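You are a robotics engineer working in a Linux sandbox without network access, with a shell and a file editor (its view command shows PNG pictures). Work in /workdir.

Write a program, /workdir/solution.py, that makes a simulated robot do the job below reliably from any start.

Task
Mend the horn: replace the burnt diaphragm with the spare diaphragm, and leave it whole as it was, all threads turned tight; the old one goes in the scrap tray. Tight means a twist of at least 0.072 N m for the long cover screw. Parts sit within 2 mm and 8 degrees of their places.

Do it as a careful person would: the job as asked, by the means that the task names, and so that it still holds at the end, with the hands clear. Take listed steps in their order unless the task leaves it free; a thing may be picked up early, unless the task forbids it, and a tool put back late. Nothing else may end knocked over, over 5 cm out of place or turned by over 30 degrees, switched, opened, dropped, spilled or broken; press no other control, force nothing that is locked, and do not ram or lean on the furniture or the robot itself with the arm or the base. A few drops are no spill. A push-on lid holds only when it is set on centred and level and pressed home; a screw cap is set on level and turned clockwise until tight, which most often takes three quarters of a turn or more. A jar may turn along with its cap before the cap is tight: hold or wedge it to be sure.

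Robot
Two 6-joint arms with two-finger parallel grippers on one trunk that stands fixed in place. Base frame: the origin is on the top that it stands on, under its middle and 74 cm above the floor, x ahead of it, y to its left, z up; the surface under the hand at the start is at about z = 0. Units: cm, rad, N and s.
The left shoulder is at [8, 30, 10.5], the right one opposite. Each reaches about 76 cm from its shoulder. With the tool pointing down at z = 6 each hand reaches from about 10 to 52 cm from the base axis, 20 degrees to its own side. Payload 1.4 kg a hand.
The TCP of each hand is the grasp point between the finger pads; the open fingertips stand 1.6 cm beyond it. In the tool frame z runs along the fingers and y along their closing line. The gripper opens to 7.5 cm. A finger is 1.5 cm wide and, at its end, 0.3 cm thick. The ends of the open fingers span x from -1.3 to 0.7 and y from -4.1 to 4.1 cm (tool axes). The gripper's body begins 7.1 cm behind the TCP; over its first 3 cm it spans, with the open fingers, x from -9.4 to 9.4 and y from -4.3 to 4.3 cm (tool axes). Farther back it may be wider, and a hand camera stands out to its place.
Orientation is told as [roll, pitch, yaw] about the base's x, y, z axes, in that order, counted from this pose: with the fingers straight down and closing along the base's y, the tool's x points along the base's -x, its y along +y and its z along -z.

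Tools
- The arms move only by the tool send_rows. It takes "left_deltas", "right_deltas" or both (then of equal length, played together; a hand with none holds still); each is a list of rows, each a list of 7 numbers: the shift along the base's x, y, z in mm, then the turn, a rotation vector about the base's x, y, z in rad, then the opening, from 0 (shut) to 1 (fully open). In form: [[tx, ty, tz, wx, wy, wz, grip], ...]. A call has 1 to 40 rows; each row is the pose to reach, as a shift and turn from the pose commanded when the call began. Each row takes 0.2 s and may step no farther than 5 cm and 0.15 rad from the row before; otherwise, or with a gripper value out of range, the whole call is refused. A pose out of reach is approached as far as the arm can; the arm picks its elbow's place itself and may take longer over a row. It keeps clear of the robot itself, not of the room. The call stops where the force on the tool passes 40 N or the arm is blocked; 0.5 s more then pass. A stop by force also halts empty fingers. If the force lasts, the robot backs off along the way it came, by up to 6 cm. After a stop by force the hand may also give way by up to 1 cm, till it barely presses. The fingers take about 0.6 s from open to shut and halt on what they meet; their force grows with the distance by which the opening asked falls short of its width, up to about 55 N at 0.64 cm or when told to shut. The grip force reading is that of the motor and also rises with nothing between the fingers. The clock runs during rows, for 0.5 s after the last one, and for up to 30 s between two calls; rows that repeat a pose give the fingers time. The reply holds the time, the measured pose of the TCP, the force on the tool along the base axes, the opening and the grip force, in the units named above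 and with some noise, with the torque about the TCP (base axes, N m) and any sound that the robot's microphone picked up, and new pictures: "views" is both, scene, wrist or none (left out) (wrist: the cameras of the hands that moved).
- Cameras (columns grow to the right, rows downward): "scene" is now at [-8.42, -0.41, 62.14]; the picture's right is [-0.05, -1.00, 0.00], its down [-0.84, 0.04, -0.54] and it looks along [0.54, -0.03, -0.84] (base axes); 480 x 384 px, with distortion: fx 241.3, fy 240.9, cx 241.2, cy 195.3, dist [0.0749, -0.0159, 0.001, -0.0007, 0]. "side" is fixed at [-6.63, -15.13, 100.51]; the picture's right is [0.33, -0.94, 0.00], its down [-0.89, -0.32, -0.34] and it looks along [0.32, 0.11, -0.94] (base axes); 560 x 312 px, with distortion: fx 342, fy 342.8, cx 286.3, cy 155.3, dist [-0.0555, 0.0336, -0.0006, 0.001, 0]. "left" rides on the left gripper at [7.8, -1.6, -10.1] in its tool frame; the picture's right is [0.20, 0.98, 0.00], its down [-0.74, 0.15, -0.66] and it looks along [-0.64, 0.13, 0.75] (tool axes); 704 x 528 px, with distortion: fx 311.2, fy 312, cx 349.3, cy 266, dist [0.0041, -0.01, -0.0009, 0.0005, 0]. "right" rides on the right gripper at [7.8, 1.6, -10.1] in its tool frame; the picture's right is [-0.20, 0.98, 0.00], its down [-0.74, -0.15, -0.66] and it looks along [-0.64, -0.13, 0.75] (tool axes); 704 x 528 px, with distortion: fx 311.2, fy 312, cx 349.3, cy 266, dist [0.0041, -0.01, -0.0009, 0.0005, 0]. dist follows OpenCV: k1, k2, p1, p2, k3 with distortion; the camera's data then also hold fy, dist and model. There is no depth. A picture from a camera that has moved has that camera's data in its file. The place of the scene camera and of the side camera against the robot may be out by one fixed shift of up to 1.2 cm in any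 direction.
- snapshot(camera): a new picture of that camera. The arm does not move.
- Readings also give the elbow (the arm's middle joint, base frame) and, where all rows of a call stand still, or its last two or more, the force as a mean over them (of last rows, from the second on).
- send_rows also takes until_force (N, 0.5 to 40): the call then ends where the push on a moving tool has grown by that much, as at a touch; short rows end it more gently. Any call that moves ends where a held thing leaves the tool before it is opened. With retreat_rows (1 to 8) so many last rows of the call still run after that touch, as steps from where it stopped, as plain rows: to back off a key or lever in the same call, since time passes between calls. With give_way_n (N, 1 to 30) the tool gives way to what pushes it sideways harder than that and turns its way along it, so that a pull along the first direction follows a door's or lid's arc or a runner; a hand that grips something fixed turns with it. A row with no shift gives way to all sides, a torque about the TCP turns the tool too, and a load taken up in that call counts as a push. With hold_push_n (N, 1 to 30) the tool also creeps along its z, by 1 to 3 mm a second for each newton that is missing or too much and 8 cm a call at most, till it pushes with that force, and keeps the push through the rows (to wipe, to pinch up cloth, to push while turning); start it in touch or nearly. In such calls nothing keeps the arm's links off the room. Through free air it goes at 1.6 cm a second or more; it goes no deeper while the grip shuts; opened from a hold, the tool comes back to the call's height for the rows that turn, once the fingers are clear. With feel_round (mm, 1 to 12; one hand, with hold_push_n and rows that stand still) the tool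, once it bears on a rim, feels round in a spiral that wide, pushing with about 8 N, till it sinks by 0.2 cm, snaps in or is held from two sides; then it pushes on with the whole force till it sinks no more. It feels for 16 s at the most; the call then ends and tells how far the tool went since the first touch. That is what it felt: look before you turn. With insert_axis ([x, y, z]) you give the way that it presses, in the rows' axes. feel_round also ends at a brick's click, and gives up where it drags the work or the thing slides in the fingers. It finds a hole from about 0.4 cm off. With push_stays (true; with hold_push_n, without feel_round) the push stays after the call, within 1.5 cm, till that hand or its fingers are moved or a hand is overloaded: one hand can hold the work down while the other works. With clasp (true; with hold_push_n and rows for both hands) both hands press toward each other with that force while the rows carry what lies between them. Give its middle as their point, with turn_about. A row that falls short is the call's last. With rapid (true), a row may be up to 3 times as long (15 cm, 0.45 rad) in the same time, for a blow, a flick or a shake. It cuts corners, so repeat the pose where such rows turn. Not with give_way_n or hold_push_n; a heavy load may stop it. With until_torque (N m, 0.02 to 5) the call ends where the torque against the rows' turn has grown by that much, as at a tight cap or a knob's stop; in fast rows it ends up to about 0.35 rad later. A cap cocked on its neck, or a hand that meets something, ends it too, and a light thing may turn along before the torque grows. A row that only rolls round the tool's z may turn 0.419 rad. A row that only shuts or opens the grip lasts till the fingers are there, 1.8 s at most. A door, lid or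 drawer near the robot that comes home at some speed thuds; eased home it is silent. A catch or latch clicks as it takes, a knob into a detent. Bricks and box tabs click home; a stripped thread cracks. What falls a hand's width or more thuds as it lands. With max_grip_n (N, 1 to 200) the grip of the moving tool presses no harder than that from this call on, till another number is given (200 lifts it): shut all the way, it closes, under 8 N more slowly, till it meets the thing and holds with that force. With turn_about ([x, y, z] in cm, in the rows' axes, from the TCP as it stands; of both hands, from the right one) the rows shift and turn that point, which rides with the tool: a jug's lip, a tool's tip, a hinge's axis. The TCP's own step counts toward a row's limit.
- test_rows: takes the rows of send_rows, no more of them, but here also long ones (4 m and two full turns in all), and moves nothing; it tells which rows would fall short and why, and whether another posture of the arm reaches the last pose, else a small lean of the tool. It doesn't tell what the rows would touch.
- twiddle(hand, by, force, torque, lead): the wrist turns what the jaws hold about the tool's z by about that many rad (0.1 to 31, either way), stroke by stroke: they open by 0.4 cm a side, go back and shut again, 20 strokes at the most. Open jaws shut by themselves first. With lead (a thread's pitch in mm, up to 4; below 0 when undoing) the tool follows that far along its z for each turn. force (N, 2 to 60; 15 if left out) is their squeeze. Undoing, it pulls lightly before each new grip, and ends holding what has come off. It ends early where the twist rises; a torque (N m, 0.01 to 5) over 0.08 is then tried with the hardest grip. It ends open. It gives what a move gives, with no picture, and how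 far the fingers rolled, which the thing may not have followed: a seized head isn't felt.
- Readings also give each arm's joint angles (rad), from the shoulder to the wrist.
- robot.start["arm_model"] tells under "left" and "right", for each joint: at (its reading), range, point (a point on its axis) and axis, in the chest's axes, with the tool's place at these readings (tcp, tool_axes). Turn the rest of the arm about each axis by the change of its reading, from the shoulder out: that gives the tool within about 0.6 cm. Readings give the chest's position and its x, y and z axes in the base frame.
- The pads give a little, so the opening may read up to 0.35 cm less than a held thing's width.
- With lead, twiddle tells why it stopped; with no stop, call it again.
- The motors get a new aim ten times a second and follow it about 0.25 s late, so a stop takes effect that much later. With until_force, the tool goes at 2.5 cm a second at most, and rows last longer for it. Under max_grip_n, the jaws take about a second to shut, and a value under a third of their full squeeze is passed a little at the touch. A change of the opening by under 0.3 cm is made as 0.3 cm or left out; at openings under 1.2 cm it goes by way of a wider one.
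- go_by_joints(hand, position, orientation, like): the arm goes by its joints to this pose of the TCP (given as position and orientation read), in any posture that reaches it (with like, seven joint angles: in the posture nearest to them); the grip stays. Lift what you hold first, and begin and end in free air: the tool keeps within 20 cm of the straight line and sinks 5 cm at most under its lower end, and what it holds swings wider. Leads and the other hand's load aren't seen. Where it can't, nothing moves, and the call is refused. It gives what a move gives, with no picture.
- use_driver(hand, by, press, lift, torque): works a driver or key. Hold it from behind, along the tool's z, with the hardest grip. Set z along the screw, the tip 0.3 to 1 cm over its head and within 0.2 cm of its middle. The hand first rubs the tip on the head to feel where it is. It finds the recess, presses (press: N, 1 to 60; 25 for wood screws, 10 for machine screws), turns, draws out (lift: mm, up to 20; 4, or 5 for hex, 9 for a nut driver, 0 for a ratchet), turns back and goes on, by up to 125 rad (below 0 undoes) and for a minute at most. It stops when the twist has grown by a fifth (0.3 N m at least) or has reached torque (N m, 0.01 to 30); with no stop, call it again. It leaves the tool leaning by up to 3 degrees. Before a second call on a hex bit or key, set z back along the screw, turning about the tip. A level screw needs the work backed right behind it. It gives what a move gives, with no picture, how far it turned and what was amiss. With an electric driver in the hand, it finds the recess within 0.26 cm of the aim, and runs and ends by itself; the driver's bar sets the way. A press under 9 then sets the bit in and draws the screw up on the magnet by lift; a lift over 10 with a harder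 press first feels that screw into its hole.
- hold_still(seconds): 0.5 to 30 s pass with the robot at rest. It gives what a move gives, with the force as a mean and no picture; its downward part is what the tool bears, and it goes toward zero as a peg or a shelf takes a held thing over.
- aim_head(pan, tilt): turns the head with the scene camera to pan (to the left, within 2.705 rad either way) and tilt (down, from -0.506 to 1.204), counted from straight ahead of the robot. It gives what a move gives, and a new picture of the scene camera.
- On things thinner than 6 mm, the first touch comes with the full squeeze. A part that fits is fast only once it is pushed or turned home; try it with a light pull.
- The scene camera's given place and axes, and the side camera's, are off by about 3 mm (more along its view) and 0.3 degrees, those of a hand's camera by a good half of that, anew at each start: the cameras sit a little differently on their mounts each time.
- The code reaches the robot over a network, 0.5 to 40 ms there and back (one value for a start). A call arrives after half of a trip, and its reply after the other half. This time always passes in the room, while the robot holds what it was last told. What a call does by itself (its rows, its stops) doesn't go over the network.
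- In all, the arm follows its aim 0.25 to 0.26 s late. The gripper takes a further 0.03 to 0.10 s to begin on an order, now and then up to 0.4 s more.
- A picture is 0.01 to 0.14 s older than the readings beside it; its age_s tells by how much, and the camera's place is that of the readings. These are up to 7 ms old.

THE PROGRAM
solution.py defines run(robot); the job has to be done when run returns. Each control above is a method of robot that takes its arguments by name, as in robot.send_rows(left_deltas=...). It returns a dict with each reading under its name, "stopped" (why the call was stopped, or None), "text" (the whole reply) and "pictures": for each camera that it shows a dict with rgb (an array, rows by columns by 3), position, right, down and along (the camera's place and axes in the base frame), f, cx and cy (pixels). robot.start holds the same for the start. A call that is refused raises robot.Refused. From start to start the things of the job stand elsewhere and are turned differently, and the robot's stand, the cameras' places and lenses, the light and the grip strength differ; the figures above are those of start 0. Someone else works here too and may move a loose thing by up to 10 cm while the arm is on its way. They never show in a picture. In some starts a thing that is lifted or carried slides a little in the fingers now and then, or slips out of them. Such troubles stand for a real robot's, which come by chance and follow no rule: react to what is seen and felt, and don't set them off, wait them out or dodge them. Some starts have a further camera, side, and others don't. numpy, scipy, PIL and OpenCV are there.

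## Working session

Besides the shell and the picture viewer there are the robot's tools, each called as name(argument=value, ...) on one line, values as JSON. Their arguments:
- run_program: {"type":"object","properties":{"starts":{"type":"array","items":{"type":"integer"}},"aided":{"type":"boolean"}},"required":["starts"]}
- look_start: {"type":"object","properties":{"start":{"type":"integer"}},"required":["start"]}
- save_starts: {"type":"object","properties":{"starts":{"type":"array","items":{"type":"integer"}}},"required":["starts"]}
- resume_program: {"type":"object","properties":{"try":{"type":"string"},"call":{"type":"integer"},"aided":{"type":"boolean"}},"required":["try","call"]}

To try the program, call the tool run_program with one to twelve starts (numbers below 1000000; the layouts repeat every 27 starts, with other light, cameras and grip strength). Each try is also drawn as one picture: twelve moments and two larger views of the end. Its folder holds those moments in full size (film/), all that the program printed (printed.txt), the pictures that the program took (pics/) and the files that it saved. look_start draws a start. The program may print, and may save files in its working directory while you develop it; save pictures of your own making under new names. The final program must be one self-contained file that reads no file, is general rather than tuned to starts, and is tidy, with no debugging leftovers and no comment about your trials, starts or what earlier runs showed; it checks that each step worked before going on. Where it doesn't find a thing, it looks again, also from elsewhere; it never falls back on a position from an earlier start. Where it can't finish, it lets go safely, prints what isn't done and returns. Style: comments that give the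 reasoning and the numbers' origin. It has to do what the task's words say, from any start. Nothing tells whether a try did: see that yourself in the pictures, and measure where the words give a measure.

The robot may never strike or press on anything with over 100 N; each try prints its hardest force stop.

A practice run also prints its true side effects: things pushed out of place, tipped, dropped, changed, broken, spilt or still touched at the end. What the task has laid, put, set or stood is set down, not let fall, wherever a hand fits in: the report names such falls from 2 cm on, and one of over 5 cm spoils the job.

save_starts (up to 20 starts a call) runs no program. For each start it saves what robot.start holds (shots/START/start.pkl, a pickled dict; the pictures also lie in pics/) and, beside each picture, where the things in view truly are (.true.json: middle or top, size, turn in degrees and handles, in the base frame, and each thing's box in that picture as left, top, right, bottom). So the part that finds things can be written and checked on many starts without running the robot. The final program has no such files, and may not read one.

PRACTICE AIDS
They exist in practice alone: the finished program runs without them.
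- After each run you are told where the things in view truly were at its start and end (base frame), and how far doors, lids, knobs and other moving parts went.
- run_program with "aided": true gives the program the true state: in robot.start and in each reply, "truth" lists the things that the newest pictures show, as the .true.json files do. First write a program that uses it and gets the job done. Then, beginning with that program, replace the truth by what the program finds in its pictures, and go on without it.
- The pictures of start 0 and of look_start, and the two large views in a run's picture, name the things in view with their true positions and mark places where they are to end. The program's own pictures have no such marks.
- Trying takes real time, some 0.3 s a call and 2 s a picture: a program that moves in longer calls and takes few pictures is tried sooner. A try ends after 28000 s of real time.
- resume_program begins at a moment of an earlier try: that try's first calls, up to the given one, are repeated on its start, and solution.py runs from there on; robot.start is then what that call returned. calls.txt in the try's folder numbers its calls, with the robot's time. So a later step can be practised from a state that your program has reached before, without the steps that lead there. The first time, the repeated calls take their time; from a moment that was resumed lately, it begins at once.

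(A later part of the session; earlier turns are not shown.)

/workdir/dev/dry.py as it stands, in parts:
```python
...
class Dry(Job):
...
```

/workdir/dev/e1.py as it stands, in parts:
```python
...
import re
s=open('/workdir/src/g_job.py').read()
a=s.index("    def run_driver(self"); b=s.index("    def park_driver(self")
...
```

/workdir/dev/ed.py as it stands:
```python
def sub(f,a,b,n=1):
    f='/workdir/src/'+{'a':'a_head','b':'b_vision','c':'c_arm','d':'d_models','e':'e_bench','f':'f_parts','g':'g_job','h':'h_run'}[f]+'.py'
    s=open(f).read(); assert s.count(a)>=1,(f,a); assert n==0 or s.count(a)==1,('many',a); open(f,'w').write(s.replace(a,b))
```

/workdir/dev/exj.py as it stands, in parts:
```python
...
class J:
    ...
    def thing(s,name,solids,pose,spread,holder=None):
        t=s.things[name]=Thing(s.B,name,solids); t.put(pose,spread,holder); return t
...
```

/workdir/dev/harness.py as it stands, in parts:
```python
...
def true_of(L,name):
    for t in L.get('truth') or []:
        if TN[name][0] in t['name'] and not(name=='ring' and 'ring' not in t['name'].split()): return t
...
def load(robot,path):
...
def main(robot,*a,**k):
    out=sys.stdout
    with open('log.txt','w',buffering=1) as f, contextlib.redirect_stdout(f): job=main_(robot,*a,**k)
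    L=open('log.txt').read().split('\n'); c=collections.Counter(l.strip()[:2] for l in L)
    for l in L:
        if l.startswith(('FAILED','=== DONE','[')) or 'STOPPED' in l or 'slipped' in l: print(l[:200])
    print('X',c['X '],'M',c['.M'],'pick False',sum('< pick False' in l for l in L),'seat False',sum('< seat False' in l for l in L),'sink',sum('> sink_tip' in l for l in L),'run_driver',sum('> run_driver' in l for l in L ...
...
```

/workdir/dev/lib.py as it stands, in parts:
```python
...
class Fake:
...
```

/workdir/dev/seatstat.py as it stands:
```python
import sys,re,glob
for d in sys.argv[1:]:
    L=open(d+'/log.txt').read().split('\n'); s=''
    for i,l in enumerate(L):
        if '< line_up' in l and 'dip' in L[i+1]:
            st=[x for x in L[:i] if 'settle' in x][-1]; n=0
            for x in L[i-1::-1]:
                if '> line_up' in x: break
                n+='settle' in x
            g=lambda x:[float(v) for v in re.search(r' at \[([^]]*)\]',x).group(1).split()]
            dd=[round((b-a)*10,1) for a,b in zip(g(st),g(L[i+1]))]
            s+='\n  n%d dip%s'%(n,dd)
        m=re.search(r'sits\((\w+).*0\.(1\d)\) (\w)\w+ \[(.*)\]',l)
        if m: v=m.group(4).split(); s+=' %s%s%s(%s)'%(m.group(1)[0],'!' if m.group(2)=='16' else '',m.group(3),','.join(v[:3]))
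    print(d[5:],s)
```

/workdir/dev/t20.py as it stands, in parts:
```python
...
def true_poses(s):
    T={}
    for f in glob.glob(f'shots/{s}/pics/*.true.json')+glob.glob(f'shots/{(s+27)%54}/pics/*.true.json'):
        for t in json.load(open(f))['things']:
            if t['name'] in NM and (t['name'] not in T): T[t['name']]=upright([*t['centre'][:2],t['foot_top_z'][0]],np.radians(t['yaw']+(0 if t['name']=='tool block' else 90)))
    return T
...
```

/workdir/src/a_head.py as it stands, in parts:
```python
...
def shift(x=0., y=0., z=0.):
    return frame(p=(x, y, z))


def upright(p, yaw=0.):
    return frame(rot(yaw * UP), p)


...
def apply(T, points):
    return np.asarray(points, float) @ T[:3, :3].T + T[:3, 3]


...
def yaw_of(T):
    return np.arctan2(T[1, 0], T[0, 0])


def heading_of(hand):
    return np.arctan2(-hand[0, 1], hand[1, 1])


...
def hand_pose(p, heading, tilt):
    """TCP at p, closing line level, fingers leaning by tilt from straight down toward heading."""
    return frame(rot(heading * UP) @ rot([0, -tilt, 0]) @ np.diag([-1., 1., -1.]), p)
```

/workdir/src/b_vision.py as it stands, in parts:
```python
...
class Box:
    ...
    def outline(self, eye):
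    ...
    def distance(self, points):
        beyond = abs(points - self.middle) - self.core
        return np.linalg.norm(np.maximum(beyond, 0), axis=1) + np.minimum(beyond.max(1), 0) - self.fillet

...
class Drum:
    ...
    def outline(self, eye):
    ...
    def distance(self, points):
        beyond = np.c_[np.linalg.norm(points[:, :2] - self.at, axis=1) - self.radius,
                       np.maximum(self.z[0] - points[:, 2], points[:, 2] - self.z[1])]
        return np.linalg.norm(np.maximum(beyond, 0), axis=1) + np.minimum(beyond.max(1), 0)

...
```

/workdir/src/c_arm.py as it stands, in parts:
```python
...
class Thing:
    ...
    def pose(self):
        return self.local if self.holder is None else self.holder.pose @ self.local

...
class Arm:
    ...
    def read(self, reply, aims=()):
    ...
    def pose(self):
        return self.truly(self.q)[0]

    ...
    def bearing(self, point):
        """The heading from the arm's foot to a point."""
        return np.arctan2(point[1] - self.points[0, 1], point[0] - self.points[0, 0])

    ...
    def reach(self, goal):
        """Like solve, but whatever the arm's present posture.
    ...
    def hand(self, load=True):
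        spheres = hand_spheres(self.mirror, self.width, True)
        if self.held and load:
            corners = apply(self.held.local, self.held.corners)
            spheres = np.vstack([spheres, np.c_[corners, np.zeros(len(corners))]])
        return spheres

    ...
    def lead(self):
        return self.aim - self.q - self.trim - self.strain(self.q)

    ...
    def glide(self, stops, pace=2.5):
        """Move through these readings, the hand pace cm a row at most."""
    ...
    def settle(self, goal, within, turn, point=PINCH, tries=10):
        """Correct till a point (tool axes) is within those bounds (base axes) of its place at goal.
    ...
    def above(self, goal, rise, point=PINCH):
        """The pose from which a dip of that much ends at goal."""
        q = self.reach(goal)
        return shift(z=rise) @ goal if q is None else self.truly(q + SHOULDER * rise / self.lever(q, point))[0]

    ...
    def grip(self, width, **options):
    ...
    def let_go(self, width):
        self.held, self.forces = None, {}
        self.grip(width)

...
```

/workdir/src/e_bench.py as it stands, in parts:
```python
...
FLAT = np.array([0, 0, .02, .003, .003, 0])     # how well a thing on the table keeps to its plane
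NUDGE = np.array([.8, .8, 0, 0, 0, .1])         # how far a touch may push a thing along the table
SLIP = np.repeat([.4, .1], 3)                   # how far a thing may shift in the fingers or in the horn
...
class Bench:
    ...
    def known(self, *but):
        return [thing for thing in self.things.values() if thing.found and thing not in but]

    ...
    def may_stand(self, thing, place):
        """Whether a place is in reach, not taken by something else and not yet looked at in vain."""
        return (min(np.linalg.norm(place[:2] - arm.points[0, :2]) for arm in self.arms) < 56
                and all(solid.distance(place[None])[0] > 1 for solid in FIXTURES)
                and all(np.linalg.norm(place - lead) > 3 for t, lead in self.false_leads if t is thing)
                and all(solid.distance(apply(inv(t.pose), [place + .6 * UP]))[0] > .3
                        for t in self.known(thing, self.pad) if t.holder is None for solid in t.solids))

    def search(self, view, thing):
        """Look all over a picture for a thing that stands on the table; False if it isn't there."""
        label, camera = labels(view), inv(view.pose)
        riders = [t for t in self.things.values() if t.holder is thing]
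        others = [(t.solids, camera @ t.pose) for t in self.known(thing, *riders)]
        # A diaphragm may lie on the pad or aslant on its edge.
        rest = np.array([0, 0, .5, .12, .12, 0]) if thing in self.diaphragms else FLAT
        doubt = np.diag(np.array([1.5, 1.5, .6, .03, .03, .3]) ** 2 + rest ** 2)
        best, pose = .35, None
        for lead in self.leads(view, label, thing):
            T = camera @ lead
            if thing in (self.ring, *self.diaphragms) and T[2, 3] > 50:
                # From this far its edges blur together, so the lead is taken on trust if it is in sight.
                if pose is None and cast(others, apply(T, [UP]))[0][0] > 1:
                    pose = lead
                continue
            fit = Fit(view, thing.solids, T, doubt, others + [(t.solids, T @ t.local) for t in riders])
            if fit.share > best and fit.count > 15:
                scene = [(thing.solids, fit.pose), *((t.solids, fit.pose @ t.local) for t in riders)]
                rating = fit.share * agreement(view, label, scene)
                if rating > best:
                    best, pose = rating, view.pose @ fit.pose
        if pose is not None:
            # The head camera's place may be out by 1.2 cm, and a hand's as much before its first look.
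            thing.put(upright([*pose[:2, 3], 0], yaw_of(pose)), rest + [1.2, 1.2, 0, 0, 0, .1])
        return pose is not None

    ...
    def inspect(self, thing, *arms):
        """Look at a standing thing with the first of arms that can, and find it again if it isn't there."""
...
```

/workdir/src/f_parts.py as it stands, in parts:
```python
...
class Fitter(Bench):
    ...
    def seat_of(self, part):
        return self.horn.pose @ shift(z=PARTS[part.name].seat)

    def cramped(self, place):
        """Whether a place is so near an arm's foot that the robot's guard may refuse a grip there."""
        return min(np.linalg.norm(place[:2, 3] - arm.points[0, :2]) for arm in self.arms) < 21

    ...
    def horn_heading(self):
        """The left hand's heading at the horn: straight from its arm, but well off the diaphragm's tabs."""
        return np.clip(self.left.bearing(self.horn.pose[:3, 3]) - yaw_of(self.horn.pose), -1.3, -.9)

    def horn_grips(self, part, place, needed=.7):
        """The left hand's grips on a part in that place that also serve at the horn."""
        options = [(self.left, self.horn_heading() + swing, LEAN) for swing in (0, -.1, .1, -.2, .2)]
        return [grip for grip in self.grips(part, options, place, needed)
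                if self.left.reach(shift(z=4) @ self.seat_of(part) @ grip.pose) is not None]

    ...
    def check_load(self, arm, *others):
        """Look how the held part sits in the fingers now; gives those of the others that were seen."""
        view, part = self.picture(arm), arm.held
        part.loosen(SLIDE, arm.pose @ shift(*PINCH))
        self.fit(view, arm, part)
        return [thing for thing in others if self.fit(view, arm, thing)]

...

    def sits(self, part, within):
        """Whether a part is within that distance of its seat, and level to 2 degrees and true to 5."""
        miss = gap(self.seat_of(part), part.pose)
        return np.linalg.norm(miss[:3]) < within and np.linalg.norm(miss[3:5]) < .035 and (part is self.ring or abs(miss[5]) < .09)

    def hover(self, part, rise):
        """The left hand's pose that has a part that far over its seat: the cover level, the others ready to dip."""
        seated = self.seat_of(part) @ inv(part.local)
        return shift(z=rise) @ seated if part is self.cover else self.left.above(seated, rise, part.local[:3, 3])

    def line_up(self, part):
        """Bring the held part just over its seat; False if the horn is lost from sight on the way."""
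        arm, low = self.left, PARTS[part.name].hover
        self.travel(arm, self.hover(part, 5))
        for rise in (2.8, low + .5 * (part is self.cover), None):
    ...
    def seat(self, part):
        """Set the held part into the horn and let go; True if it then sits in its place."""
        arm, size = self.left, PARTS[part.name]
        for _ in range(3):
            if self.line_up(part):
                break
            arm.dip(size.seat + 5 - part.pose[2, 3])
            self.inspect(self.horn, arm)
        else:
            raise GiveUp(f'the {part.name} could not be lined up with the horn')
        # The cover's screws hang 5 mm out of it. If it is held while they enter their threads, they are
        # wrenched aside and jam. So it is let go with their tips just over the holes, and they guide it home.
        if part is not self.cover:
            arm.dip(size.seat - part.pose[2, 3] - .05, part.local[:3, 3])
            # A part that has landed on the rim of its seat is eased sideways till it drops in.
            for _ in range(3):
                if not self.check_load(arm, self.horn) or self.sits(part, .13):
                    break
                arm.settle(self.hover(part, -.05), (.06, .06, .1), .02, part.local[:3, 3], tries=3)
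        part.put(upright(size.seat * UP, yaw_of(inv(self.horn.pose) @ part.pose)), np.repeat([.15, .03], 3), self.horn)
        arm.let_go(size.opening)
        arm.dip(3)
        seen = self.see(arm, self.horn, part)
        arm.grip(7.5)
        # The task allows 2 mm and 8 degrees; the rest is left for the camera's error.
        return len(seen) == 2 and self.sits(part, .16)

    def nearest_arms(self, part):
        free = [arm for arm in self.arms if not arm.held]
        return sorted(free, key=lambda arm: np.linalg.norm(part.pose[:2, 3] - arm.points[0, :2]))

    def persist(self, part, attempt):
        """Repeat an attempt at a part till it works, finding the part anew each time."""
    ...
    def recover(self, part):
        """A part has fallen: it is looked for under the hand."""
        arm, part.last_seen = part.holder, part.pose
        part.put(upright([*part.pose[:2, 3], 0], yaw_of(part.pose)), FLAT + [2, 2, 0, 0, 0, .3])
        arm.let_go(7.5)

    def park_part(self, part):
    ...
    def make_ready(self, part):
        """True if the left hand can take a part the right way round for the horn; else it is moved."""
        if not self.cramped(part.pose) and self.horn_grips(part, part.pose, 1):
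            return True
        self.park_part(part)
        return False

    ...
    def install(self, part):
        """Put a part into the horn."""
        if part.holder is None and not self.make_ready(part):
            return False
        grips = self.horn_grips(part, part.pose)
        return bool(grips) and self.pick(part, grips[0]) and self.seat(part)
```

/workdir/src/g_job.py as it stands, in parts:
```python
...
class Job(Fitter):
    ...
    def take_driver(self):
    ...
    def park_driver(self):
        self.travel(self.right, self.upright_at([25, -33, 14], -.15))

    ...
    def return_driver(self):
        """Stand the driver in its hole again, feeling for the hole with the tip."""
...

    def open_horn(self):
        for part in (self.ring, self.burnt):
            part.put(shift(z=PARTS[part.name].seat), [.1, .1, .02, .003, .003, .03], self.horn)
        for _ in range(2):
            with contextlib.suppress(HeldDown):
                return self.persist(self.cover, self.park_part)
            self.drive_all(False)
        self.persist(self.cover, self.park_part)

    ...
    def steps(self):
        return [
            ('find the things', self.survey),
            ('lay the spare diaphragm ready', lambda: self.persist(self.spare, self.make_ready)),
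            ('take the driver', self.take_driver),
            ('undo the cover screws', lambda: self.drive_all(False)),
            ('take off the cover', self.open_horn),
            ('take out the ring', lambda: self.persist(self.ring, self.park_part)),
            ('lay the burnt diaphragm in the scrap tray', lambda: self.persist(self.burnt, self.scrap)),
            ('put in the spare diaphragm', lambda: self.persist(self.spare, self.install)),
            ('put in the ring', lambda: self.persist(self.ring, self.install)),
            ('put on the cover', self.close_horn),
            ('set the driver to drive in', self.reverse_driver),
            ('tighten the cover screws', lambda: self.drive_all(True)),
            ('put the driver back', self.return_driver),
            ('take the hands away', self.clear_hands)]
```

```bash
cd /workdir && sed -n '/^def match/,$p' src/b_vision.py
```

```text
def match(view, pixels, normals, weights, reach, either=False):
    """For each point the nearby picture edge along its normal, and how much it is trusted (0 to 1)."""
    offsets = np.arange(-reach, reach + .01, .5)
    across, along = normals[:, None], np.c_[normals[:, 1], -normals[:, 0]][:, None]
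    at = pixels[:, None] + offsets[:, None] * across
    step = sum(view.sample(at + k * along + 1.2 * across) - view.sample(at + k * along - 1.2 * across)
               for k in (-1.5, 0, 1.5)) / 3
    step *= weights[:, None]
    strength = np.where(np.reshape(either, (-1, 1)), np.linalg.norm(step, axis=2), step.sum(2))
    before, here, after = strength[:, :-2], strength[:, 1:-1], strength[:, 2:]
    score = np.where((here >= before) & (here > after),
                     np.minimum(here, .6) * (1 - .5 * (offsets[1:-1] / reach) ** 2), -1)
    best = np.arange(len(pixels)), score.argmax(1)
    bend = np.minimum(before[best] - 2 * here[best] + after[best], -1e-6)
    offset = offsets[1:-1][best[1]] + .25 * (before[best] - after[best]) / bend
    trust = np.where(score[best] > 0, np.clip((here[best] - .1) / .3, 0, 1), 0)
    return pixels + np.where(trust > 0, offset, 0)[:, None] * normals, trust


def match_rod(view, rod, T, others, reach):
    """Points on a rod's axis, their normals and places in the picture, and how much these are trusted."""
    points = np.outer(np.arange(*rod.z, .2)[1:], UP)
    seen = apply(T, points)
    pixels = view.pixel(seen)
    along = (pixels[-1] - pixels[0]) / np.linalg.norm(pixels[-1] - pixels[0])
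    normal = np.array([-along[1], along[0]])
    half = np.linalg.norm(view.pixel(seen + rod.radius * np.cross(T[:3, 2], seen) /
                                     np.linalg.norm(np.cross(T[:3, 2], seen), axis=1, keepdims=True)) - pixels, axis=1)
    offsets, across = np.arange(-reach, reach + .01, .25), np.arange(-reach - 12, reach + 12, .5)
    at = pixels[:, None] + across[:, None] * normal
    change = sum(view.sample(at + k * along + .5 * normal) - view.sample(at + k * along - .5 * normal)
                 for k in (-2, 0, 2)) / 3
    # The rod is a band in which the colour keeps changing, with calm on both sides; blur widens it by 1.5 px.
    busy = 1 - np.exp(-((change * [1, 1.5, 2]) ** 2).sum(2) / 4 ** 2)
    beyond = abs(across - offsets[:, None]) - half[:, None, None] - 1.5
    score = (busy[:, None] * -np.sin(np.pi * np.clip(beyond / 4, -1, 1))).sum(2)
    free = view.shows(pixels - 5 * normal) & view.shows(pixels + 5 * normal)
    free &= cast(others, seen / seen[:, 2:])[0] > seen[:, 2]
    score = cv2.blur(score * free[:, None], (1, 11))
    trust = np.clip(score.max(1) / 3, 0, 1) * free
    return points, np.tile(normal, (len(points), 1)), pixels + offsets[score.argmax(1), None] * normal, trust


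def best_shift(view, edges, reach, sharp):
    """The shift in the picture, of up to reach pixels, at which the whole outline fits best.

    If sharp, only sharp edges count, and not the soft shadows that lie round everything.
    """
    smooth, stride = cv2.GaussianBlur(view.colour, (0, 0), 1.8), 1 if sharp else 2
    picture = 1.5 * (view.colour - smooth) if sharp else smooth
    slopes = [cv2.Sobel(picture, -1, dx, 1 - dx) * .6 * ~view.hidden[..., None] for dx in (1, 0)]
    gx, gy = [np.pad(g, ((reach, reach), (reach, reach), (0, 0))) for g in slopes]
    some = slice(None, None, max(1, len(edges.pixels) // 200))
    score = 0
    for (u, v), (nx, ny), w, either in zip(np.round(edges.pixels[some]).astype(int), edges.normals[some],
                                           edges.weights[some], edges.shiny[some]):
        window = np.s_[v:v + 2 * reach + 1:stride, u:u + 2 * reach + 1:stride]
        step = (gx[window] * nx + gy[window] * ny) * w
        score = score + np.clip(np.linalg.norm(step, axis=2) if either else step.sum(2), -.15, .45)
    row, column = np.unravel_index(score.argmax(), score.shape)
    return stride * np.array([column, row]) - reach


def pixel_slopes(view, T, points, normals):
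    """How far each point moves along its normal in the picture for each of the six nudges of T."""
    seen = apply(T, points)
    base = view.pixel(seen)
    g = np.stack([((view.pixel(seen + 1e-3 * axis) - base) * normals).sum(1) * 1e3 for axis in T[:3, :3].T], 1)
    return base, np.c_[g, np.cross(points, g)]


class Fit:
    """The pose of a model in the camera that puts its outline on the picture's edges.

    guess and doubt (its covariance) are what is known beforehand. share is the part of the outline
    that ends within a pixel of an edge, count the number of such points.
    """
    # Neighbouring points err alike, so each counts as a measurement good to 0.8 px only.
    NOISE = .8

    def __init__(self, view, solids, guess, doubt, others=(), start=None):
        self.pose, self.prior, self.doubt = guess if start is None else start, doubt, doubt
        self.share, self.count, self.needed = 0., 0, .45
        known = np.linalg.inv(doubt)
        edges = Edges(view, solids, self.pose, others)
        if len(edges.points) < 12:
            return
        _, J = pixel_slopes(view, self.pose, edges.points, edges.normals)
        unsure = 3 * np.sqrt(((J @ doubt) * J).sum(1).max())
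        # In the wrong place up to 0.4 of an outline meets edges by chance, and more if it may roam.
        # But a thing all of bright metal mirrors the table, and shows only half of its outline.
        self.needed = np.interp(unsure, (10, 30), (.45, .56)) * (.72 if solids is RING else 1)
        for reach, sharp in ((70, False), (14, True)) if unsure > 9 and start is None else ():
            edges = Edges(view, solids, self.pose, others)
            if len(edges.points) < 12:
                return
            _, J = pixel_slopes(view, self.pose, edges.points, edges.normals)
            wanted = edges.normals @ best_shift(view, edges, int(min(unsure, reach)), sharp)
            self.pose = nudge(self.pose, np.linalg.solve(
                J.T @ J / 50 + known, J.T @ wanted / 50 + known @ gap(self.pose, guess)))
        for reach in (9, 7, 5, 4, 3, 2.5, 2.5)[0 if unsure > 5 else 2:]:
            edges = Edges(view, solids, self.pose, others)
            if len(edges.points) < 12:
                return
            found = [(edges.points, edges.normals, *match(view, edges.pixels, edges.normals, edges.weights, reach, edges.shiny))]
            found += [match_rod(view, solid, self.pose, others, reach) for solid in solids if isinstance(solid, Rod)]
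            points, normals, aims, trust = (np.concatenate(part) for part in zip(*found))
            for _ in range(3):
                pixels, J = pixel_slopes(view, self.pose, points, normals)
                miss = ((aims - pixels) * normals).sum(1)
                weight = trust / (1 + (4 * miss / reach) ** 2) ** 2 / (self.NOISE * reach / 2.5) ** 2
                info = J.T @ (J * weight[:, None]) + known
                self.pose = nudge(self.pose, np.linalg.solve(
                    info, J.T @ (weight * miss) + known @ gap(self.pose, guess)))
        self.good, self.points = (trust > .3) & (abs(miss) < 1), points
        self.doubt, self.count = np.linalg.inv(info), int(self.good.sum())
        self.share = self.good[:len(edges.points)].mean()

    def sound(self):
        return self.share > self.needed and self.count >= 18


def tab_turn(view, solids, T, others):
    """By how much a diaphragm fitted at T is turned wrong; 0 unless its tabs clearly fit better elsewhere.

    Its round outline fits at any turn, and a fit may lay one side of a tab on the other side.
    """
    turns, scores = np.radians(np.arange(-30, 31, 1.5)), []
    for turn in turns:
        edges = Edges(view, solids, T @ upright(0 * UP, turn), others)
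        tabs = np.linalg.norm(edges.points[:, :2], axis=1) > 2.85
        if tabs.sum() < 3:
            scores.append(0)
            continue
        aims, trust = match(view, edges.pixels[tabs], edges.normals[tabs], edges.weights[tabs], 2, edges.shiny[tabs])
        scores.append(trust @ np.exp(-((aims - edges.pixels[tabs]) ** 2).sum(1) / 1.5) / (tabs.sum() + 10))
    here = np.max(scores, where=abs(turns) < .06, initial=.25)
    return turns[np.argmax(scores)] if max(scores) > 1.3 * here else 0


# The two fingers as a hand camera sees them: corners in the right tool's axes, y counted from the
# finger's inner face (measured from the pictures). The left hand is the mirror image.
FINGER_OUTLINES = (
    np.array([[-4.93, -.22, -3.15], [-.7, -.01, 1.66], [.49, -.06, 1.87], [.64, -.28, 1.74],
              [.65, -.75, -1.02], [.57, -2.36, -4.7], [.42, -2.49, -6.74]]),
    np.array([[.58, 2.5, -6.1], [.61, 2.5, -5.22], [.63, .74, -1.02], [.63, .26, 1.78],
              [.39, .02, 2.05], [-1.08, -.04, 1.14], [-6.37, .3, -4.77]]))


def finger_outlines(mirror, width):
    return [(outline + [0, side * width / 2, 0]) * [1, mirror, 1] for side, outline in zip((-1, 1), FINGER_OUTLINES)]


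def hide_gripper(view, mount, mirror, width):
    """Mark the part of a hand camera's picture that the gripper itself covers."""
    w = width / 2
    first, second = finger_outlines(mirror, width)
    slide = np.array([[.5, -2.5 - w, -6.7], [.6, 3.7 - w, -6.2], [-2, 3.7 - w, -6.2], [.6, 3.7 - w, -7.6],
                      [.5, -2.5 - w, -7.2]]) * [1, mirror, 1]
    root = np.array([[.6, 2.5 + w, -6.1], [-6, 3.2 + w, -5.5], [-8, 3.2 + w, -7.2], [-8, w, -7.2],
                     [.6, w, -6.1]]) * [1, mirror, 1]
    body = np.array([[x, y, z] for x, z in ((.7, -7.4), (-8, -7), (2, -12)) for y in (4.4, -4.4)])
    mask = np.zeros(view.hidden.shape, np.uint8)
    for corners in (first, second, slide, body, np.vstack([first[[0, 5, 6]], slide[:1]]),
                    np.vstack([second[[0, 6]], root])):
        pixels = view.pixel(apply(inv(mount), corners)).round().astype(np.int32)
        cv2.fillPoly(mask, [pixels if corners is first or corners is second else cv2.convexHull(pixels)], 1)
    mask[470:, 150:560] = 1
    view.hidden = cv2.dilate(mask, cv2.getStructuringElement(cv2.MORPH_ELLIPSE, (11, 11))) > 0


def fit_mount(view, given, mirror, width):
    """Where the camera really sits in the tool's axes: a millimetre or two from the given place."""
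    points, directions = [], []
    for outline in finger_outlines(mirror, width):
        for a, b in zip(outline, outline[1:]):
            length = np.linalg.norm(b - a)
            for share in np.linspace(0, 1, max(2, int(length / .15)) + 2)[1:-1]:
                if (a + share * (b - a))[0] > -3:
                    points.append(apply(inv(given), a + share * (b - a)))
                    directions.append(given[:3, :3].T @ (b - a) / length)
    points, directions = np.array(points), np.array(directions)
    T, known = np.eye(4), np.diag(np.r_[[.2] * 3, [.004] * 3] ** -2)
    for reach in (10, 8, 6, 4, 3, 2.5, 2.5):
        pixels = view.pixel(apply(T, points))
        along = view.pixel(apply(T, points + .01 * directions)) - pixels
        normals = mirror * np.c_[-along[:, 1], along[:, 0]] / np.linalg.norm(along, axis=1, keepdims=True)
        aims, trust = match(view, pixels, normals, np.tile([1 / 90, 0, 0], (len(points), 1)), reach)
        for _ in range(3):
            pixels, J = pixel_slopes(view, T, points, normals)
            miss = ((aims - pixels) * normals).sum(1)
            weight = trust / (1 + (4 * miss / reach) ** 2) ** 2 / (reach / 2.5) ** 2
            T = nudge(T, np.linalg.solve(J.T @ (J * weight[:, None]) + known,
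                                         J.T @ (weight * miss) + known @ gap(T, np.eye(4))))
    return given @ inv(T)


def patches(view, label, colour, height, areas):
    """The places, at that height, of the patches of that colour and size."""
    mask = (label == list(MATERIALS).index(colour)) & ~view.hidden
    _, _, stats, centres = cv2.connectedComponentsWithStats(mask.astype(np.uint8))
    rays = view.ray(centres[1:]) @ view.pose[:3, :3].T
    depths = (height - view.pose[2, 3]) / np.minimum(rays[:, 2], -1e-3)
    sizes = stats[1:, cv2.CC_STAT_AREA] * depths ** 2 / view.focal.prod()
    return (view.pose[:3, 3] + rays * depths[:, None])[(depths > 0) & (sizes > areas[0]) & (sizes < areas[1])]


def dark_rings(view, radii, gleaming=False):
    """Poses, the likeliest first, at which the table shows a dark ring, turned by where it is reddest.

    The picture is redrawn as a map at the height of a diaphragm's top. At one of the radii the ring
    has to be darker than what is round most of it and, if gleaming, than its middle.
    """
    step = .35
    grid = np.moveaxis(np.mgrid[0:62:step, -62:62:step, 1:2][..., 0], 0, -1)
    seen = apply(inv(view.pose), grid)
    pixels = view.pixel(seen)
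    shown = view.shows(pixels.reshape(-1, 2)).reshape(grid.shape[:2]) & (seen[..., 2] > 2)
    light, _, red = np.moveaxis(view.sample(pixels), 2, 0)

    def around(values, radius, count):
        return np.array([np.roll(values, np.round(-radius / step * np.array([np.cos(a), np.sin(a)])).astype(int), (0, 1))
                         for a in np.linspace(0, 2 * np.pi, count, endpoint=False)])

    shade = np.where(shown, np.log(light + 20), np.nan)
    ring = np.min([around(shade, radius, 12) for radius in radii], axis=0)
    score = np.quantile(np.nan_to_num(around(shade, max(radii) + 1.6, 12) - ring), .4, axis=0)
    if gleaming:
        score = np.minimum(score, np.median(np.nan_to_num(around(shade, .5, 4).max(0) - ring), axis=0))
    score = cv2.blur(score, (3, 3))
    peaks = np.argwhere((score > .15) & (score == cv2.dilate(score, np.ones((15, 15)))))
    redness = np.max([around(shown * red / (light + 20), radius, 36) for radius in (2.7, 3.1, 3.5)], axis=0)
    return [upright(grid[i, j] - UP, np.radians(90 + 10 * redness[:, i, j].argmax()))
            for i, j in sorted(peaks, key=lambda peak: -score[tuple(peak)])]


def agreement(view, label, scene):
    """How much of the solids in scene has their colours in the picture, each colour counting alike."""
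    corners = view.pixel(np.vstack([apply(T, solid.corners()) for solids, T in scene for solid in solids]))
    pixels = np.stack(np.meshgrid(*np.linspace(corners.min(0), corners.max(0), 40).T), -1).reshape(-1, 2)
    pixels = pixels[view.shows(pixels)]
    material = cast(scene, view.ray(pixels))[1]
    found = label[tuple(pixels.round().astype(int).T[::-1])]
    shares = [np.mean(found[material == k] == k) for k in COLOURED if (material == k).sum() > 5]
    return np.mean(shares) if shares else 1.


def hide_spheres(view, spheres):
    """Mark the part of the picture that these spheres (base axes) cover, with 1 cm to spare."""
    mask, seen = np.zeros(view.hidden.shape, np.uint8), apply(inv(view.pose), spheres[:, :3])
    for point, pixel, radius in zip(seen, view.pixel(seen), spheres[:, 3] + 1):
        if point[2] > max(radius, .6 * np.linalg.norm(point[:2])):
            cv2.circle(mask, pixel.round().astype(int), int(view.focal[0] * radius / point[2]), 1, -1)
    view.hidden |= mask > 0
```

```bash
cd /workdir/dev && cat > /tmp/e2.py <<'EE'
from ed import sub
sub('f','''        seated = self.seat_of(part) @ inv(part.local)
        return shift(z=rise) @ seated if part is self.cover else self.left.above(seated, rise, part.local[:3, 3])
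''','''        seated = self.seat_of(part) @ inv(part.local)
        if part is self.cover:
            return shift(z=rise) @ seated
        # As the wrist gives, a dip ends about 0.8 mm farther out than it is aimed.
        short = rot(heading_of(seated) * UP) @ [-.08, 0, 0]
        return self.left.above(shift(*short) @ seated, rise, part.local[:3, 3])
''')
sub('f','''            # A part that has landed on the rim of its seat is eased sideways till it drops in.
            for _ in range(3):
                if not self.check_load(arm, self.horn) or self.sits(part, .13):
                    break
                arm.settle(self.hover(part, -.05), (.06, .06, .1), .02, part.local[:3, 3], tries=3)
''','')
sub('f','''        # The task allows 2 mm and 8 degrees; the rest is left for the camera's error.
        return len(seen) == 2 and self.sits(part, .16)''','''        return len(seen) == 2 and self.sits(part)''')
sub('f','''    def sits(self, part, within):
        """Whether a part is within that distance of its seat, and level to 2 degrees and true to 5."""
        miss = gap(self.seat_of(part), part.pose)
        return np.linalg.norm(miss[:3]) < within and np.linalg.norm(miss[3:5]) < .035 and (part is self.ring or abs(miss[5]) < .09)
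''','''    def sits(self, part):
        """Whether a part is within 1.6 mm of its seat, level to 2 degrees and turned by less than 5.

        The task allows 2 mm and 8 degrees; the rest is left for the camera's error.
        """
        miss = gap(self.seat_of(part), part.pose)
        turn = 0 if part is self.ring else abs(miss[5])
        return np.linalg.norm(miss[:3]) < .16 and np.linalg.norm(miss[3:5]) < .035 and turn < .09
''')
sub('f','''        """A part has fallen: it is looked for under the hand."""
        arm, part.last_seen = part.holder, part.pose
        part.put(upright([*part.pose[:2, 3], 0], yaw_of(part.pose)), FLAT + [2, 2, 0, 0, 0, .3])
        arm.let_go(7.5)
''','''        """A part has fallen: it is looked for under the hand, all over the table, and in the horn."""
        arm, part.last_seen, fell = part.holder, part.pose, inv(self.horn.pose) @ part.pose
        part.put(upright([*part.pose[:2, 3], 0], yaw_of(part.pose)), ASLANT + [2, 2, 0, 0, 0, .3])
        arm.let_go(7.5)
        arm.dip(3)
        try:
            self.inspect(part, *self.nearest_arms(part))
        except GiveUp:
            if not self.find_in_horn(part, fell):
                raise

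    def find_in_horn(self, part, fell):
        """Whether a part that fell from that pose over the horn is seen in its seat or near it."""
        for share in (0, .5, 1):
            place = upright([*share * fell[:2, 3].clip(-4, 4), PARTS[part.name].seat], yaw_of(fell))
            part.put(place, ASLANT + [.7, .7, 0, 0, 0, .2], self.horn)
            self.inspect(self.horn, self.left)
            if self.see(self.left, part):
                return True
        return False
''')
sub('f','''        if part.holder is None and not self.make_ready(part):
            return False
''','''        if part.holder is None and not self.make_ready(part):
            return False
''')
sub('e','''NUDGE = np''','''ASLANT = np.array([0, 0, .5, .12, .12, 0])      # the same for a part that may lie on something or lean on it
NUDGE = np''')
sub('e','''        # A diaphragm may lie on the pad or aslant on its edge.
        rest = np.array([0, 0, .5, .12, .12, 0]) if thing in self.diaphragms else FLAT
''','''        small = thing in (self.ring, *self.diaphragms)
        rest = ASLANT if small or thing is self.cover else FLAT
''')
sub('e','if thing in (self.ring, *self.diaphragms) and T[2, 3] > 50:','if small and T[2, 3] > 50:')
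sub('e','self.known(thing, self.pad) if','self.known(thing, self.pad, self.tray) if')
sub('b','''        # But a thing all of bright metal mirrors the table, and shows only half of its outline.
        self.needed = np.interp(unsure, (10, 30), (.45, .56)) * (.72 if solids is RING else 1)''','''        # But the ring mirrors the table and the burnt diaphragm is black on black: they show only half of theirs.
        self.needed = np.interp(unsure, (10, 30), (.45, .56)) * (.72 if solids in (RING, BURNT) else 1)''')
sub('g','''    def open_horn(self):''','''    def handle(self, part, attempt):
        """Persist at a part; if the left hand alone can't get at it, the right one parts with the driver to help."""
        try:
            self.persist(part, attempt)
        except GiveUp:
            if part.holder is not None:
                raise
            self.return_driver()
            self.persist(part, attempt)
            self.take_driver()
            self.park_driver()

    def open_horn(self):''')
s=open('/workdir/src/g_job.py').read()
a=s.index('    def open_horn(self):')
s=s[:a]+s[a:].replace('self.persist(','self.handle(').replace('self.handle(self.spare, self.make_ready)','self.persist(self.spare, self.make_ready)')
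open('/workdir/src/g_job.py','w').write(s)
EE
PYTHONPATH=. python /tmp/e2.py; sed -n '/^class Drum/,/^class Box/p' ../src/b_vision.py | head -12; grep -n "^class \|^def " ../src/b_vision.py | head -14
cat > dry2.py <<'EE'
# Monte-Carlo of the planning: the spare (or another thing) is moved at some moment
import sys; args=sys.argv[1:]; sys.argv=sys.argv[:1]
import dry; from dry import *
import traceback
def free_move(j,t,rng):
    for _ in range(200):
        a=rng.uniform(0,6.28); P=shift(*(rng.uniform(4,10)*np.array([np.cos(a),np.sin(a),0])))@t.pose; P[2,3]=0
        pts=apply(P,t.corners*[.85,.85,0]+[0,0,.3]); pts=np.vstack([pts,(pts+P[:3,3])/2])
        g=[f.distance(pts).min() for f in FIXTURES]+[s.distance(apply(inv(o.pose),pts)).min() for o in j.known(t) if o.holder is None for s in o.solids]
        if min(g)>.7 and pts[:,0].max()<j.horn.pose[0,3]+18 and P[0,3]>8: return P
for seed in range(int(args[0]),int(args[1])):
    s=seed%27; rng=np.random.default_rng(seed)
    st=pickle.load(open(f'/workdir/shots/{s}/start.pkl','rb')); dry.JOB=j=Dry(Fake(st)); j.T=true_poses(s); j.notes=[]; t0=time.time()
    if 'bottle' not in j.T: j.T['bottle']=j.T['horn']@shift(-14.5,-28)
    what=args[2]; moved=None; fail=''
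    for k,(name,step) in enumerate(j.steps()):
        t=j.things[what] 
        if moved is None and k>0 and (k==int(args[3]) if len(args)>3 else k==7 or k==1 and (j.cramped(t.pose) or not j.horn_grips(t,t.pose,1))):
            moved=free_move(j,t,rng)
            if moved is None: break
            t.local=moved
        try: step()
        except (GiveUp,IndexError) as e:
            fail='FAIL %s: %s %s'%(name,e,[f.name for f in traceback.extract_tb(e.__traceback__)][2:]); break
    if fail: print(seed,s,moved[:2,3].round(),round(np.degrees(yaw_of(moved))),'horn',j.horn.pose[:2,3].round(),'back %.0f'%j.back,fail,flush=True)
EE
(timeout 570 python dry2.py 0 54 "spare diaphragm" > /tmp/d1.txt 2>&1 & timeout 570 python dry2.py 54 108 "spare diaphragm" > /tmp/d2.txt 2>&1; wait); cat /tmp/d1.txt /tmp/d2.txt | cut -c1-230
```

```text
class Drum:
    """An upright cylinder, or with a bore a tube.

    edges names those that show as sharp lines: top, bottom, sides, inner top (i), inner bottom (j).
    """

    def __init__(self, material, radius, z, at=(0, 0), bore=0., edges='tbs', step=.3):
        self.material = list(MATERIALS).index(material)
        self.radius, self.z, self.at = radius, z, np.array(at, float)
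        self.bore, self.edges, self.step = bore, edges, step

    def hit(self, eye, rays):
5:class View:
65:def labels(view):
74:def line_points(a, b, step):
81:def grazing(eye, centre, radius):
88:def slab(eye, rays, low, high):
93:class Box:
137:class Drum:
186:class Rod(Drum):
193:def cast(scene, rays):
205:class Edges:
239:def match(view, pixels, normals, weights, reach, either=False):
258:def match_rod(view, rod, T, others, reach):
282:def best_shift(view, edges, reach, sharp):
302:def pixel_slopes(view, T, points, normals):
42 15 [ 46. -15.] 87 horn [33. -5.] back 44 FAIL lay the spare diaphragm ready: there is no room to move the spare diaphragm ['persist', 'make_ready', 'park_part', 'waiting_place']
44 17 [ 42. -29.] -164 horn [ 33. -15.] back 44 FAIL lay the spare diaphragm ready: there is no room to move the spare diaphragm ['persist', 'make_ready', 'park_part', 'waiting_place']
98 17 [ 43. -31.] -164 horn [ 33. -15.] back 44 FAIL lay the spare diaphragm ready: there is no room to move the spare diaphragm ['persist', 'make_ready', 'park_part', 'waiting_place']
```

```bash
cd /workdir/dev && cat > /tmp/e2.py <<'EE'
from ed import sub
sub('e','''        self.false_leads = []
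        self.back = 70.     # how far ahead the table is free
''','''        self.false_leads = []

    @property
    def back(self):
        """How far ahead the table is free: the leaflet stands behind the horn and its parts, a finger's breadth off."""
        return max((thing.pose[0, 3] + (11 if thing is self.horn else 5.5) for thing in self.known()
                    if thing is self.horn or thing.name in PARTS), default=70)
''')
sub('e','''        # The leaflet stands behind all the other things, with a finger's breadth to spare at least.
        self.back = max(self.horn.pose[0, 3] + 11, self.spare.pose[0, 3] + 5.5)
''','')
EE
PYTHONPATH=. python /tmp/e2.py; sed -i 's/P\[0,3\]>8/P[0,3]>8/; s/pts\[:,0\].max()<j.horn.pose\[0,3\]+18/(pts[:,0].max()<j.horn.pose[0,3]+16 or t is j.block)/' dry2.py
( (for a in "42 45" "98 99"; do python dry2.py $a "spare diaphragm"; done; echo horn; timeout 280 python dry2.py 0 27 horn 3; echo ring; timeout 250 python dry2.py 0 27 ring 8) > /tmp/d1.txt 2>&1 & (echo cover; timeout 280 python dry2.py 0 27 cover 9; echo block; timeout 280 python dry2.py 0 27 "tool block" 2) > /tmp/d2.txt 2>&1; wait); cat /tmp/d1.txt /tmp/d2.txt | cut -c1-260
```

```text
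horn
4 4 [ 34. -17.] 0 horn [ 34. -17.] back 45 FAIL put on the cover: the left hand can not reach [ 34.1 -16.9  17.3] ['handle', 'persist', 'install', 'seat', 'line_up', 'travel']
5 5 [ 41. -18.] 0 horn [ 41. -18.] back 52 FAIL take off the cover: there is no room to move the cover ['handle', 'persist', 'park_part', 'waiting_place']
10 10 [ 38. -16.] 0 horn [ 38. -16.] back 49 FAIL take off the cover: there is no room to move the cover ['handle', 'persist', 'park_part', 'waiting_place']
17 17 [ 36. -19.] 0 horn [ 36. -19.] back 47 FAIL take off the cover: there is no room to move the cover ['handle', 'persist', 'park_part', 'waiting_place']
20 20 [27. -3.] 0 horn [27. -3.] back 38 FAIL take out the ring: there is no room to move the ring ['handle', 'persist', 'park_part', 'waiting_place']
21 21 [ 39. -17.] 0 horn [ 39. -17.] back 50 FAIL take off the cover: there is no room to move the cover ['handle', 'persist', 'park_part', 'waiting_place']
ring
cover
block
```

```bash
cd /workdir/dev && cat > /tmp/e2.py <<'EE'
from ed import sub
sub('f','self.back - 8)','self.back - 6)')
sub('f','''        options = [(self.left, self.horn_heading() + swing, LEAN) for swing in (0, -.1, .1, -.2, .2)]
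''','''        # Leaning more reaches farther, but brings the hand's camera within 1.5 cm of the table.
        lean = .6 if np.linalg.norm(self.horn.pose[:2, 3] - self.left.points[0, :2]) < 54 else .76
        options = [(self.left, self.horn_heading() + swing, lean) for swing in (0, -.1, .1, -.2, .2)]
''')
sub('f','''LEAN = .6       # the fingers' lean at which the left hand reaches over the horn wherever that stands
''','')
sub('f','(.3, .1, LEAN, .75','(.3, .1, .6, .75')
sub('f','self.left.reach(shift(z=4) @ self.seat_of(part) @ grip.pose)','self.left.reach(shift(z=5) @ self.seat_of(part) @ grip.pose)')
EE
PYTHONPATH=. python /tmp/e2.py; cat > t61.py <<'EE'
from lib import *
st=pickle.load(open('/workdir/shots/0/start.pkl','rb')); j=Job(Fake(st)); a=j.left
for lean in (.6,.68,.76):
  for z in (12,15.3,16.3):
    s=''
    for r in (51,52.5,54,55,56,57,58):
        p=np.array([6+r*np.cos(-1.03),30+r*np.sin(-1.03),z]); q=a.reach(hand_pose(p,-1.03,lean)@shift(*-PINCH)); s+=' %s:%s'%(r,'-' if q is None else q[2].round(2))
    print(lean,z,s)
EE
python t61.py
```

```text
0.6 12  51:1.21 52.5:1.1 54:0.97 55:0.87 56:0.75 57:0.59 58:-
0.6 15.3  51:1.04 52.5:0.91 54:0.74 55:0.59 56:- 57:- 58:-
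0.6 16.3  51:0.98 52.5:0.83 54:0.64 55:0.42 56:- 57:- 58:-
0.68 12  51:1.37 52.5:1.27 54:1.17 55:1.09 56:1.0 57:0.91 58:0.79
0.68 15.3  51:1.22 52.5:1.12 54:0.99 55:0.9 56:0.79 57:0.66 58:0.45
0.68 16.3  51:1.17 52.5:1.06 54:0.93 55:0.83 56:0.71 57:0.54 58:-
0.76 12  51:1.51 52.5:1.42 54:1.33 55:1.26 56:1.19 57:1.12 58:1.03
0.76 15.3  51:1.38 52.5:1.29 54:1.19 55:1.11 56:1.03 57:0.95 58:0.84
0.76 16.3  51:1.33 52.5:1.24 54:1.14 55:1.06 56:0.98 57:0.88 58:0.77
```

```bash
cd /workdir/dev && cat > /tmp/e2.py <<'EE'
from ed import sub
sub('f',"lean = .6 if np.linalg.norm(self.horn.pose[:2, 3] - self.left.points[0, :2]) < 54 else .76","lean = np.interp(self.left.range_of(self.horn.pose), (52, 57), (.6, .76))")
sub('c','''    def folded(self, bearing):''','''    def range_of(self, pose):
        """The level distance from the arm's foot to a pose."""
        return np.linalg.norm(pose[:2, 3] - self.points[0, :2])

    def folded(self, bearing):''')
sub('f','min(np.linalg.norm(place[:2, 3] - arm.points[0, :2]) for arm in self.arms) < 21','min(arm.range_of(place) for arm in self.arms) < 21')
sub('f','''        free = [arm for arm in self.arms if not arm.held]
        return sorted(free, key=lambda arm: np.linalg.norm(part.pose[:2, 3] - arm.points[0, :2]))''','''        return sorted((arm for arm in self.arms if not arm.held), key=lambda arm: arm.range_of(part.pose))''')
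sub('e','''self.may_stand(thing, lead[:3, 3])]''','self.may_stand(thing, lead)]')
sub('e','''    def may_stand(self, thing, place):
        """Whether a place is in reach, not taken by something else and not yet looked at in vain."""
        return (min(np.linalg.norm(place[:2] - arm.points[0, :2]) for arm in self.arms) < 56
''','''    def may_stand(self, thing, pose):
        """Whether a place is in reach, not taken by something else and not yet looked at in vain."""
        place = pose[:3, 3]
        return (min(arm.range_of(pose) for arm in self.arms) < 56
''')
EE
PYTHONPATH=. python /tmp/e2.py; sed -i "s/re.search(r'sits\\\\((\\\\w+).\*0\\\\.(1\\\\d)\\\\) /re.search(r'sits\\\\((\\\\w+).*()\\\\) /" seatstat.py; grep -n "sits" seatstat.py
cat > exp_drop.py <<'EE'
from harness import *
def run(robot,state,step,plan):
    """plan: list of (part name, fraction of the first carry at which the fingers open, or a place)"""
    plan=list(plan); _travel=Job.travel
    def travel(job,arm,goal):
        if plan and arm.held and arm.held.name==plan[0][0]:
            name,where=plan.pop(0); part=arm.held
            if isinstance(where,float): arm.glide([arm.q+where*(job.way(arm,goal if goal.shape==(6,) else arm.reach(goal))[0]-arm.q)])
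            else:
                p=apply(job.things[where[0]].pose,where[1]); _travel(job,arm,upright(p,arm.bearing(p)-heading_of(inv(part.local)))@inv(part.local))
            print('[drop]',name,part.pose[:3,3]); arm.grip(7.5); 
            try: arm.grip(0)
            finally: print('[fell]',{k:v for k,v in (true_of(job.robot.snapshot(camera='scene'),name) or {}).items() if k in('centre','yaw','tilt')})
        _travel(job,arm,goal)
    Job.travel=travel
    main(robot,state,*step)
EE
grep "=== STEP [5-9]" ../runs/054_start8/log.txt; cat > ../solution.py <<'EE'
import sys; sys.path.insert(0,'/workdir/dev')
import exp_drop
def run(robot):
    S='spare diaphragm'
    exp_drop.run(robot,'/workdir/runs/054_start8/s7.pkl',(7,8),[(S,('horn',(0,0,12.8))),(S,('horn',(-1.5,1,12.8))),(S,('scrap tray',(-3.2,-3.2,8))),('ring',('horn',(0,0,14))),('ring',('horn',(-.7,1.5,14))),('ring',('horn',(-2,5,14)))])
EE
```

```text
13:        m=re.search(r'sits\((\w+).*()\) (\w)\w+ \[(.*)\]',l)
=== STEP 5 take out the ring call 211 t 321.2 real 463
=== STEP 6 lay the burnt diaphragm in the scrap tray call 237 t 369.1 real 531
=== STEP 7 put in the spare diaphragm call 270 t 424.8 real 613
```

resume_program(try="054_start8", call=270, aided=true)

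```text
start 8: the program ran to its end; ended at 677 s after 121 calls; force stops 0; side effects: hn drivers power is still touched; picture: runs/055_start8/film.png
truly, at the start (base frame, cm): spare diaphragm middle [13.0, -17.1, 0.8], turned 150.0 degrees; blue driver cover middle [33.2, -10.0, 9.8], turned -90.0 degrees; long cover screw middle [36.9, -10.0, 9.0], turned -90.0 degrees; scrap top [33.8, 18.0, 0.4], turned -90.0 degrees; way bar (green end pushed in: it drives in; red: o middle [38.1, -37.8, 10.8], slid to -0.5 (shut -0.5, open 0.5); speaker horn middle [32.8, -10.0, 4.2], turned -90.0 degrees; scrap tray middle [33.8, 18.0, 1.5], turned -90.0 degrees; electric cross screwdriver middle [38.1, -38.2, 15.9], turned -3.0 degrees; electric cross screwdriver shaft middle [38.0, -38.3, 5.5], turned to 0.1 degrees (shut 0.0, open 360.0); cross screwdriver middle [46.3, -38.9, 10.1], turned -3.0 degrees; tool block middle [42.2, -38.6, 3.5], turned -3.0 degrees; pink packing pad middle [23.3, -28.0, 0.4], turned -90.0 degrees; leaflet middle [56.2, -8.6, 13.3], turned -96.0 degrees; screw block middle [21.8, 6.0, 1.3], turned -90.0 degrees
truly, at the end (base frame, cm): spare diaphragm middle [30.4, 15.1, 3.2], turned 16.0 degrees; clamping ring middle [36.5, 45.2, 0.5], turned -2.0 degrees; blue driver cover middle [32.1, 34.9, 2.0], turned -25.0 degrees; burnt diaphragm middle [34.3, 18.1, 1.2], turned -57.0 degrees; scrap top [34.0, 17.9, 0.4], turned -90.0 degrees; electric cross screwdriver middle [18.3, -42.1, 27.2], turned -43.0 degrees; way bar (green end pushed in: it drives in; red: o middle [17.9, -40.9, 22.3], slid to -0.5 (shut -0.5, open 0.5); electric cross screwdriver shaft middle [16.9, -40.4, 17.0], turned to 13726.8 degrees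 (shut 0.0, open 360.0); speaker horn middle [32.8, -10.0, 4.2], turned -90.0 degrees; screw block middle [21.8, 6.0, 1.3], turned -90.0 degrees; spirit bottle middle [18.3, -38.0, 4.1], turned -91.0 degrees; leaflet middle [56.2, -8.6, 13.3], turned -96.0 degrees; pink packing pad middle [23.3, -28.0, 0.4], turned -90.0 degrees; scrap tray middle [34.0, 17.9, 1.5], turned -90.0 degrees; cross screwdriver middle [46.3, -38.9, 10.1], turned -3.0 degrees; tool block middle [42.2, -38.6, 3.5], turned -3.0 degrees
truly, parts that move: way bar (green end pushed in: it drives in; red: o slides from -5 (shut) to 5 (open) mm: -5 at the start, -5 to -5 on the way, -5 at the end; electric cross screwdriver shaft turns from 0 (shut) to 360 (open) degrees: 0.1 at the start, 0.1 to 13726.8 on the way, 13726.8 at the end
   !! STOPPED 287 send_rows stopped in row 19 (left hand): the held thing left the tool; the commanded pose is now the measured one
the spare diaphragm slipped out of the left hand; looking for it
[drop] spare diaphragm [31.18 -9.07 12.79]
[fell] {'centre': [31.6, -9.2, 8.9], 'yaw': -88.0, 'tilt': 3}
the spare diaphragm slipped out of the left hand; looking for it
[drop] spare diaphragm [31.38 15.07  8.16]
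[fell] {'centre': [30.4, 15.1, 3.2], 'yaw': 16.0, 'tilt': 20}
the spare diaphragm slipped out of the left hand; looking for it
FAILED put in the spare diaphragm GiveUp('the spare diaphragm is nowhere to be seen')
['main_', '<lambda>', 'handle', 'persist', 'recover', 'inspect', 'hunt']
X 8 M 0 pick False 0 seat False 0 sink 0 run_driver 0 hunt 4
```

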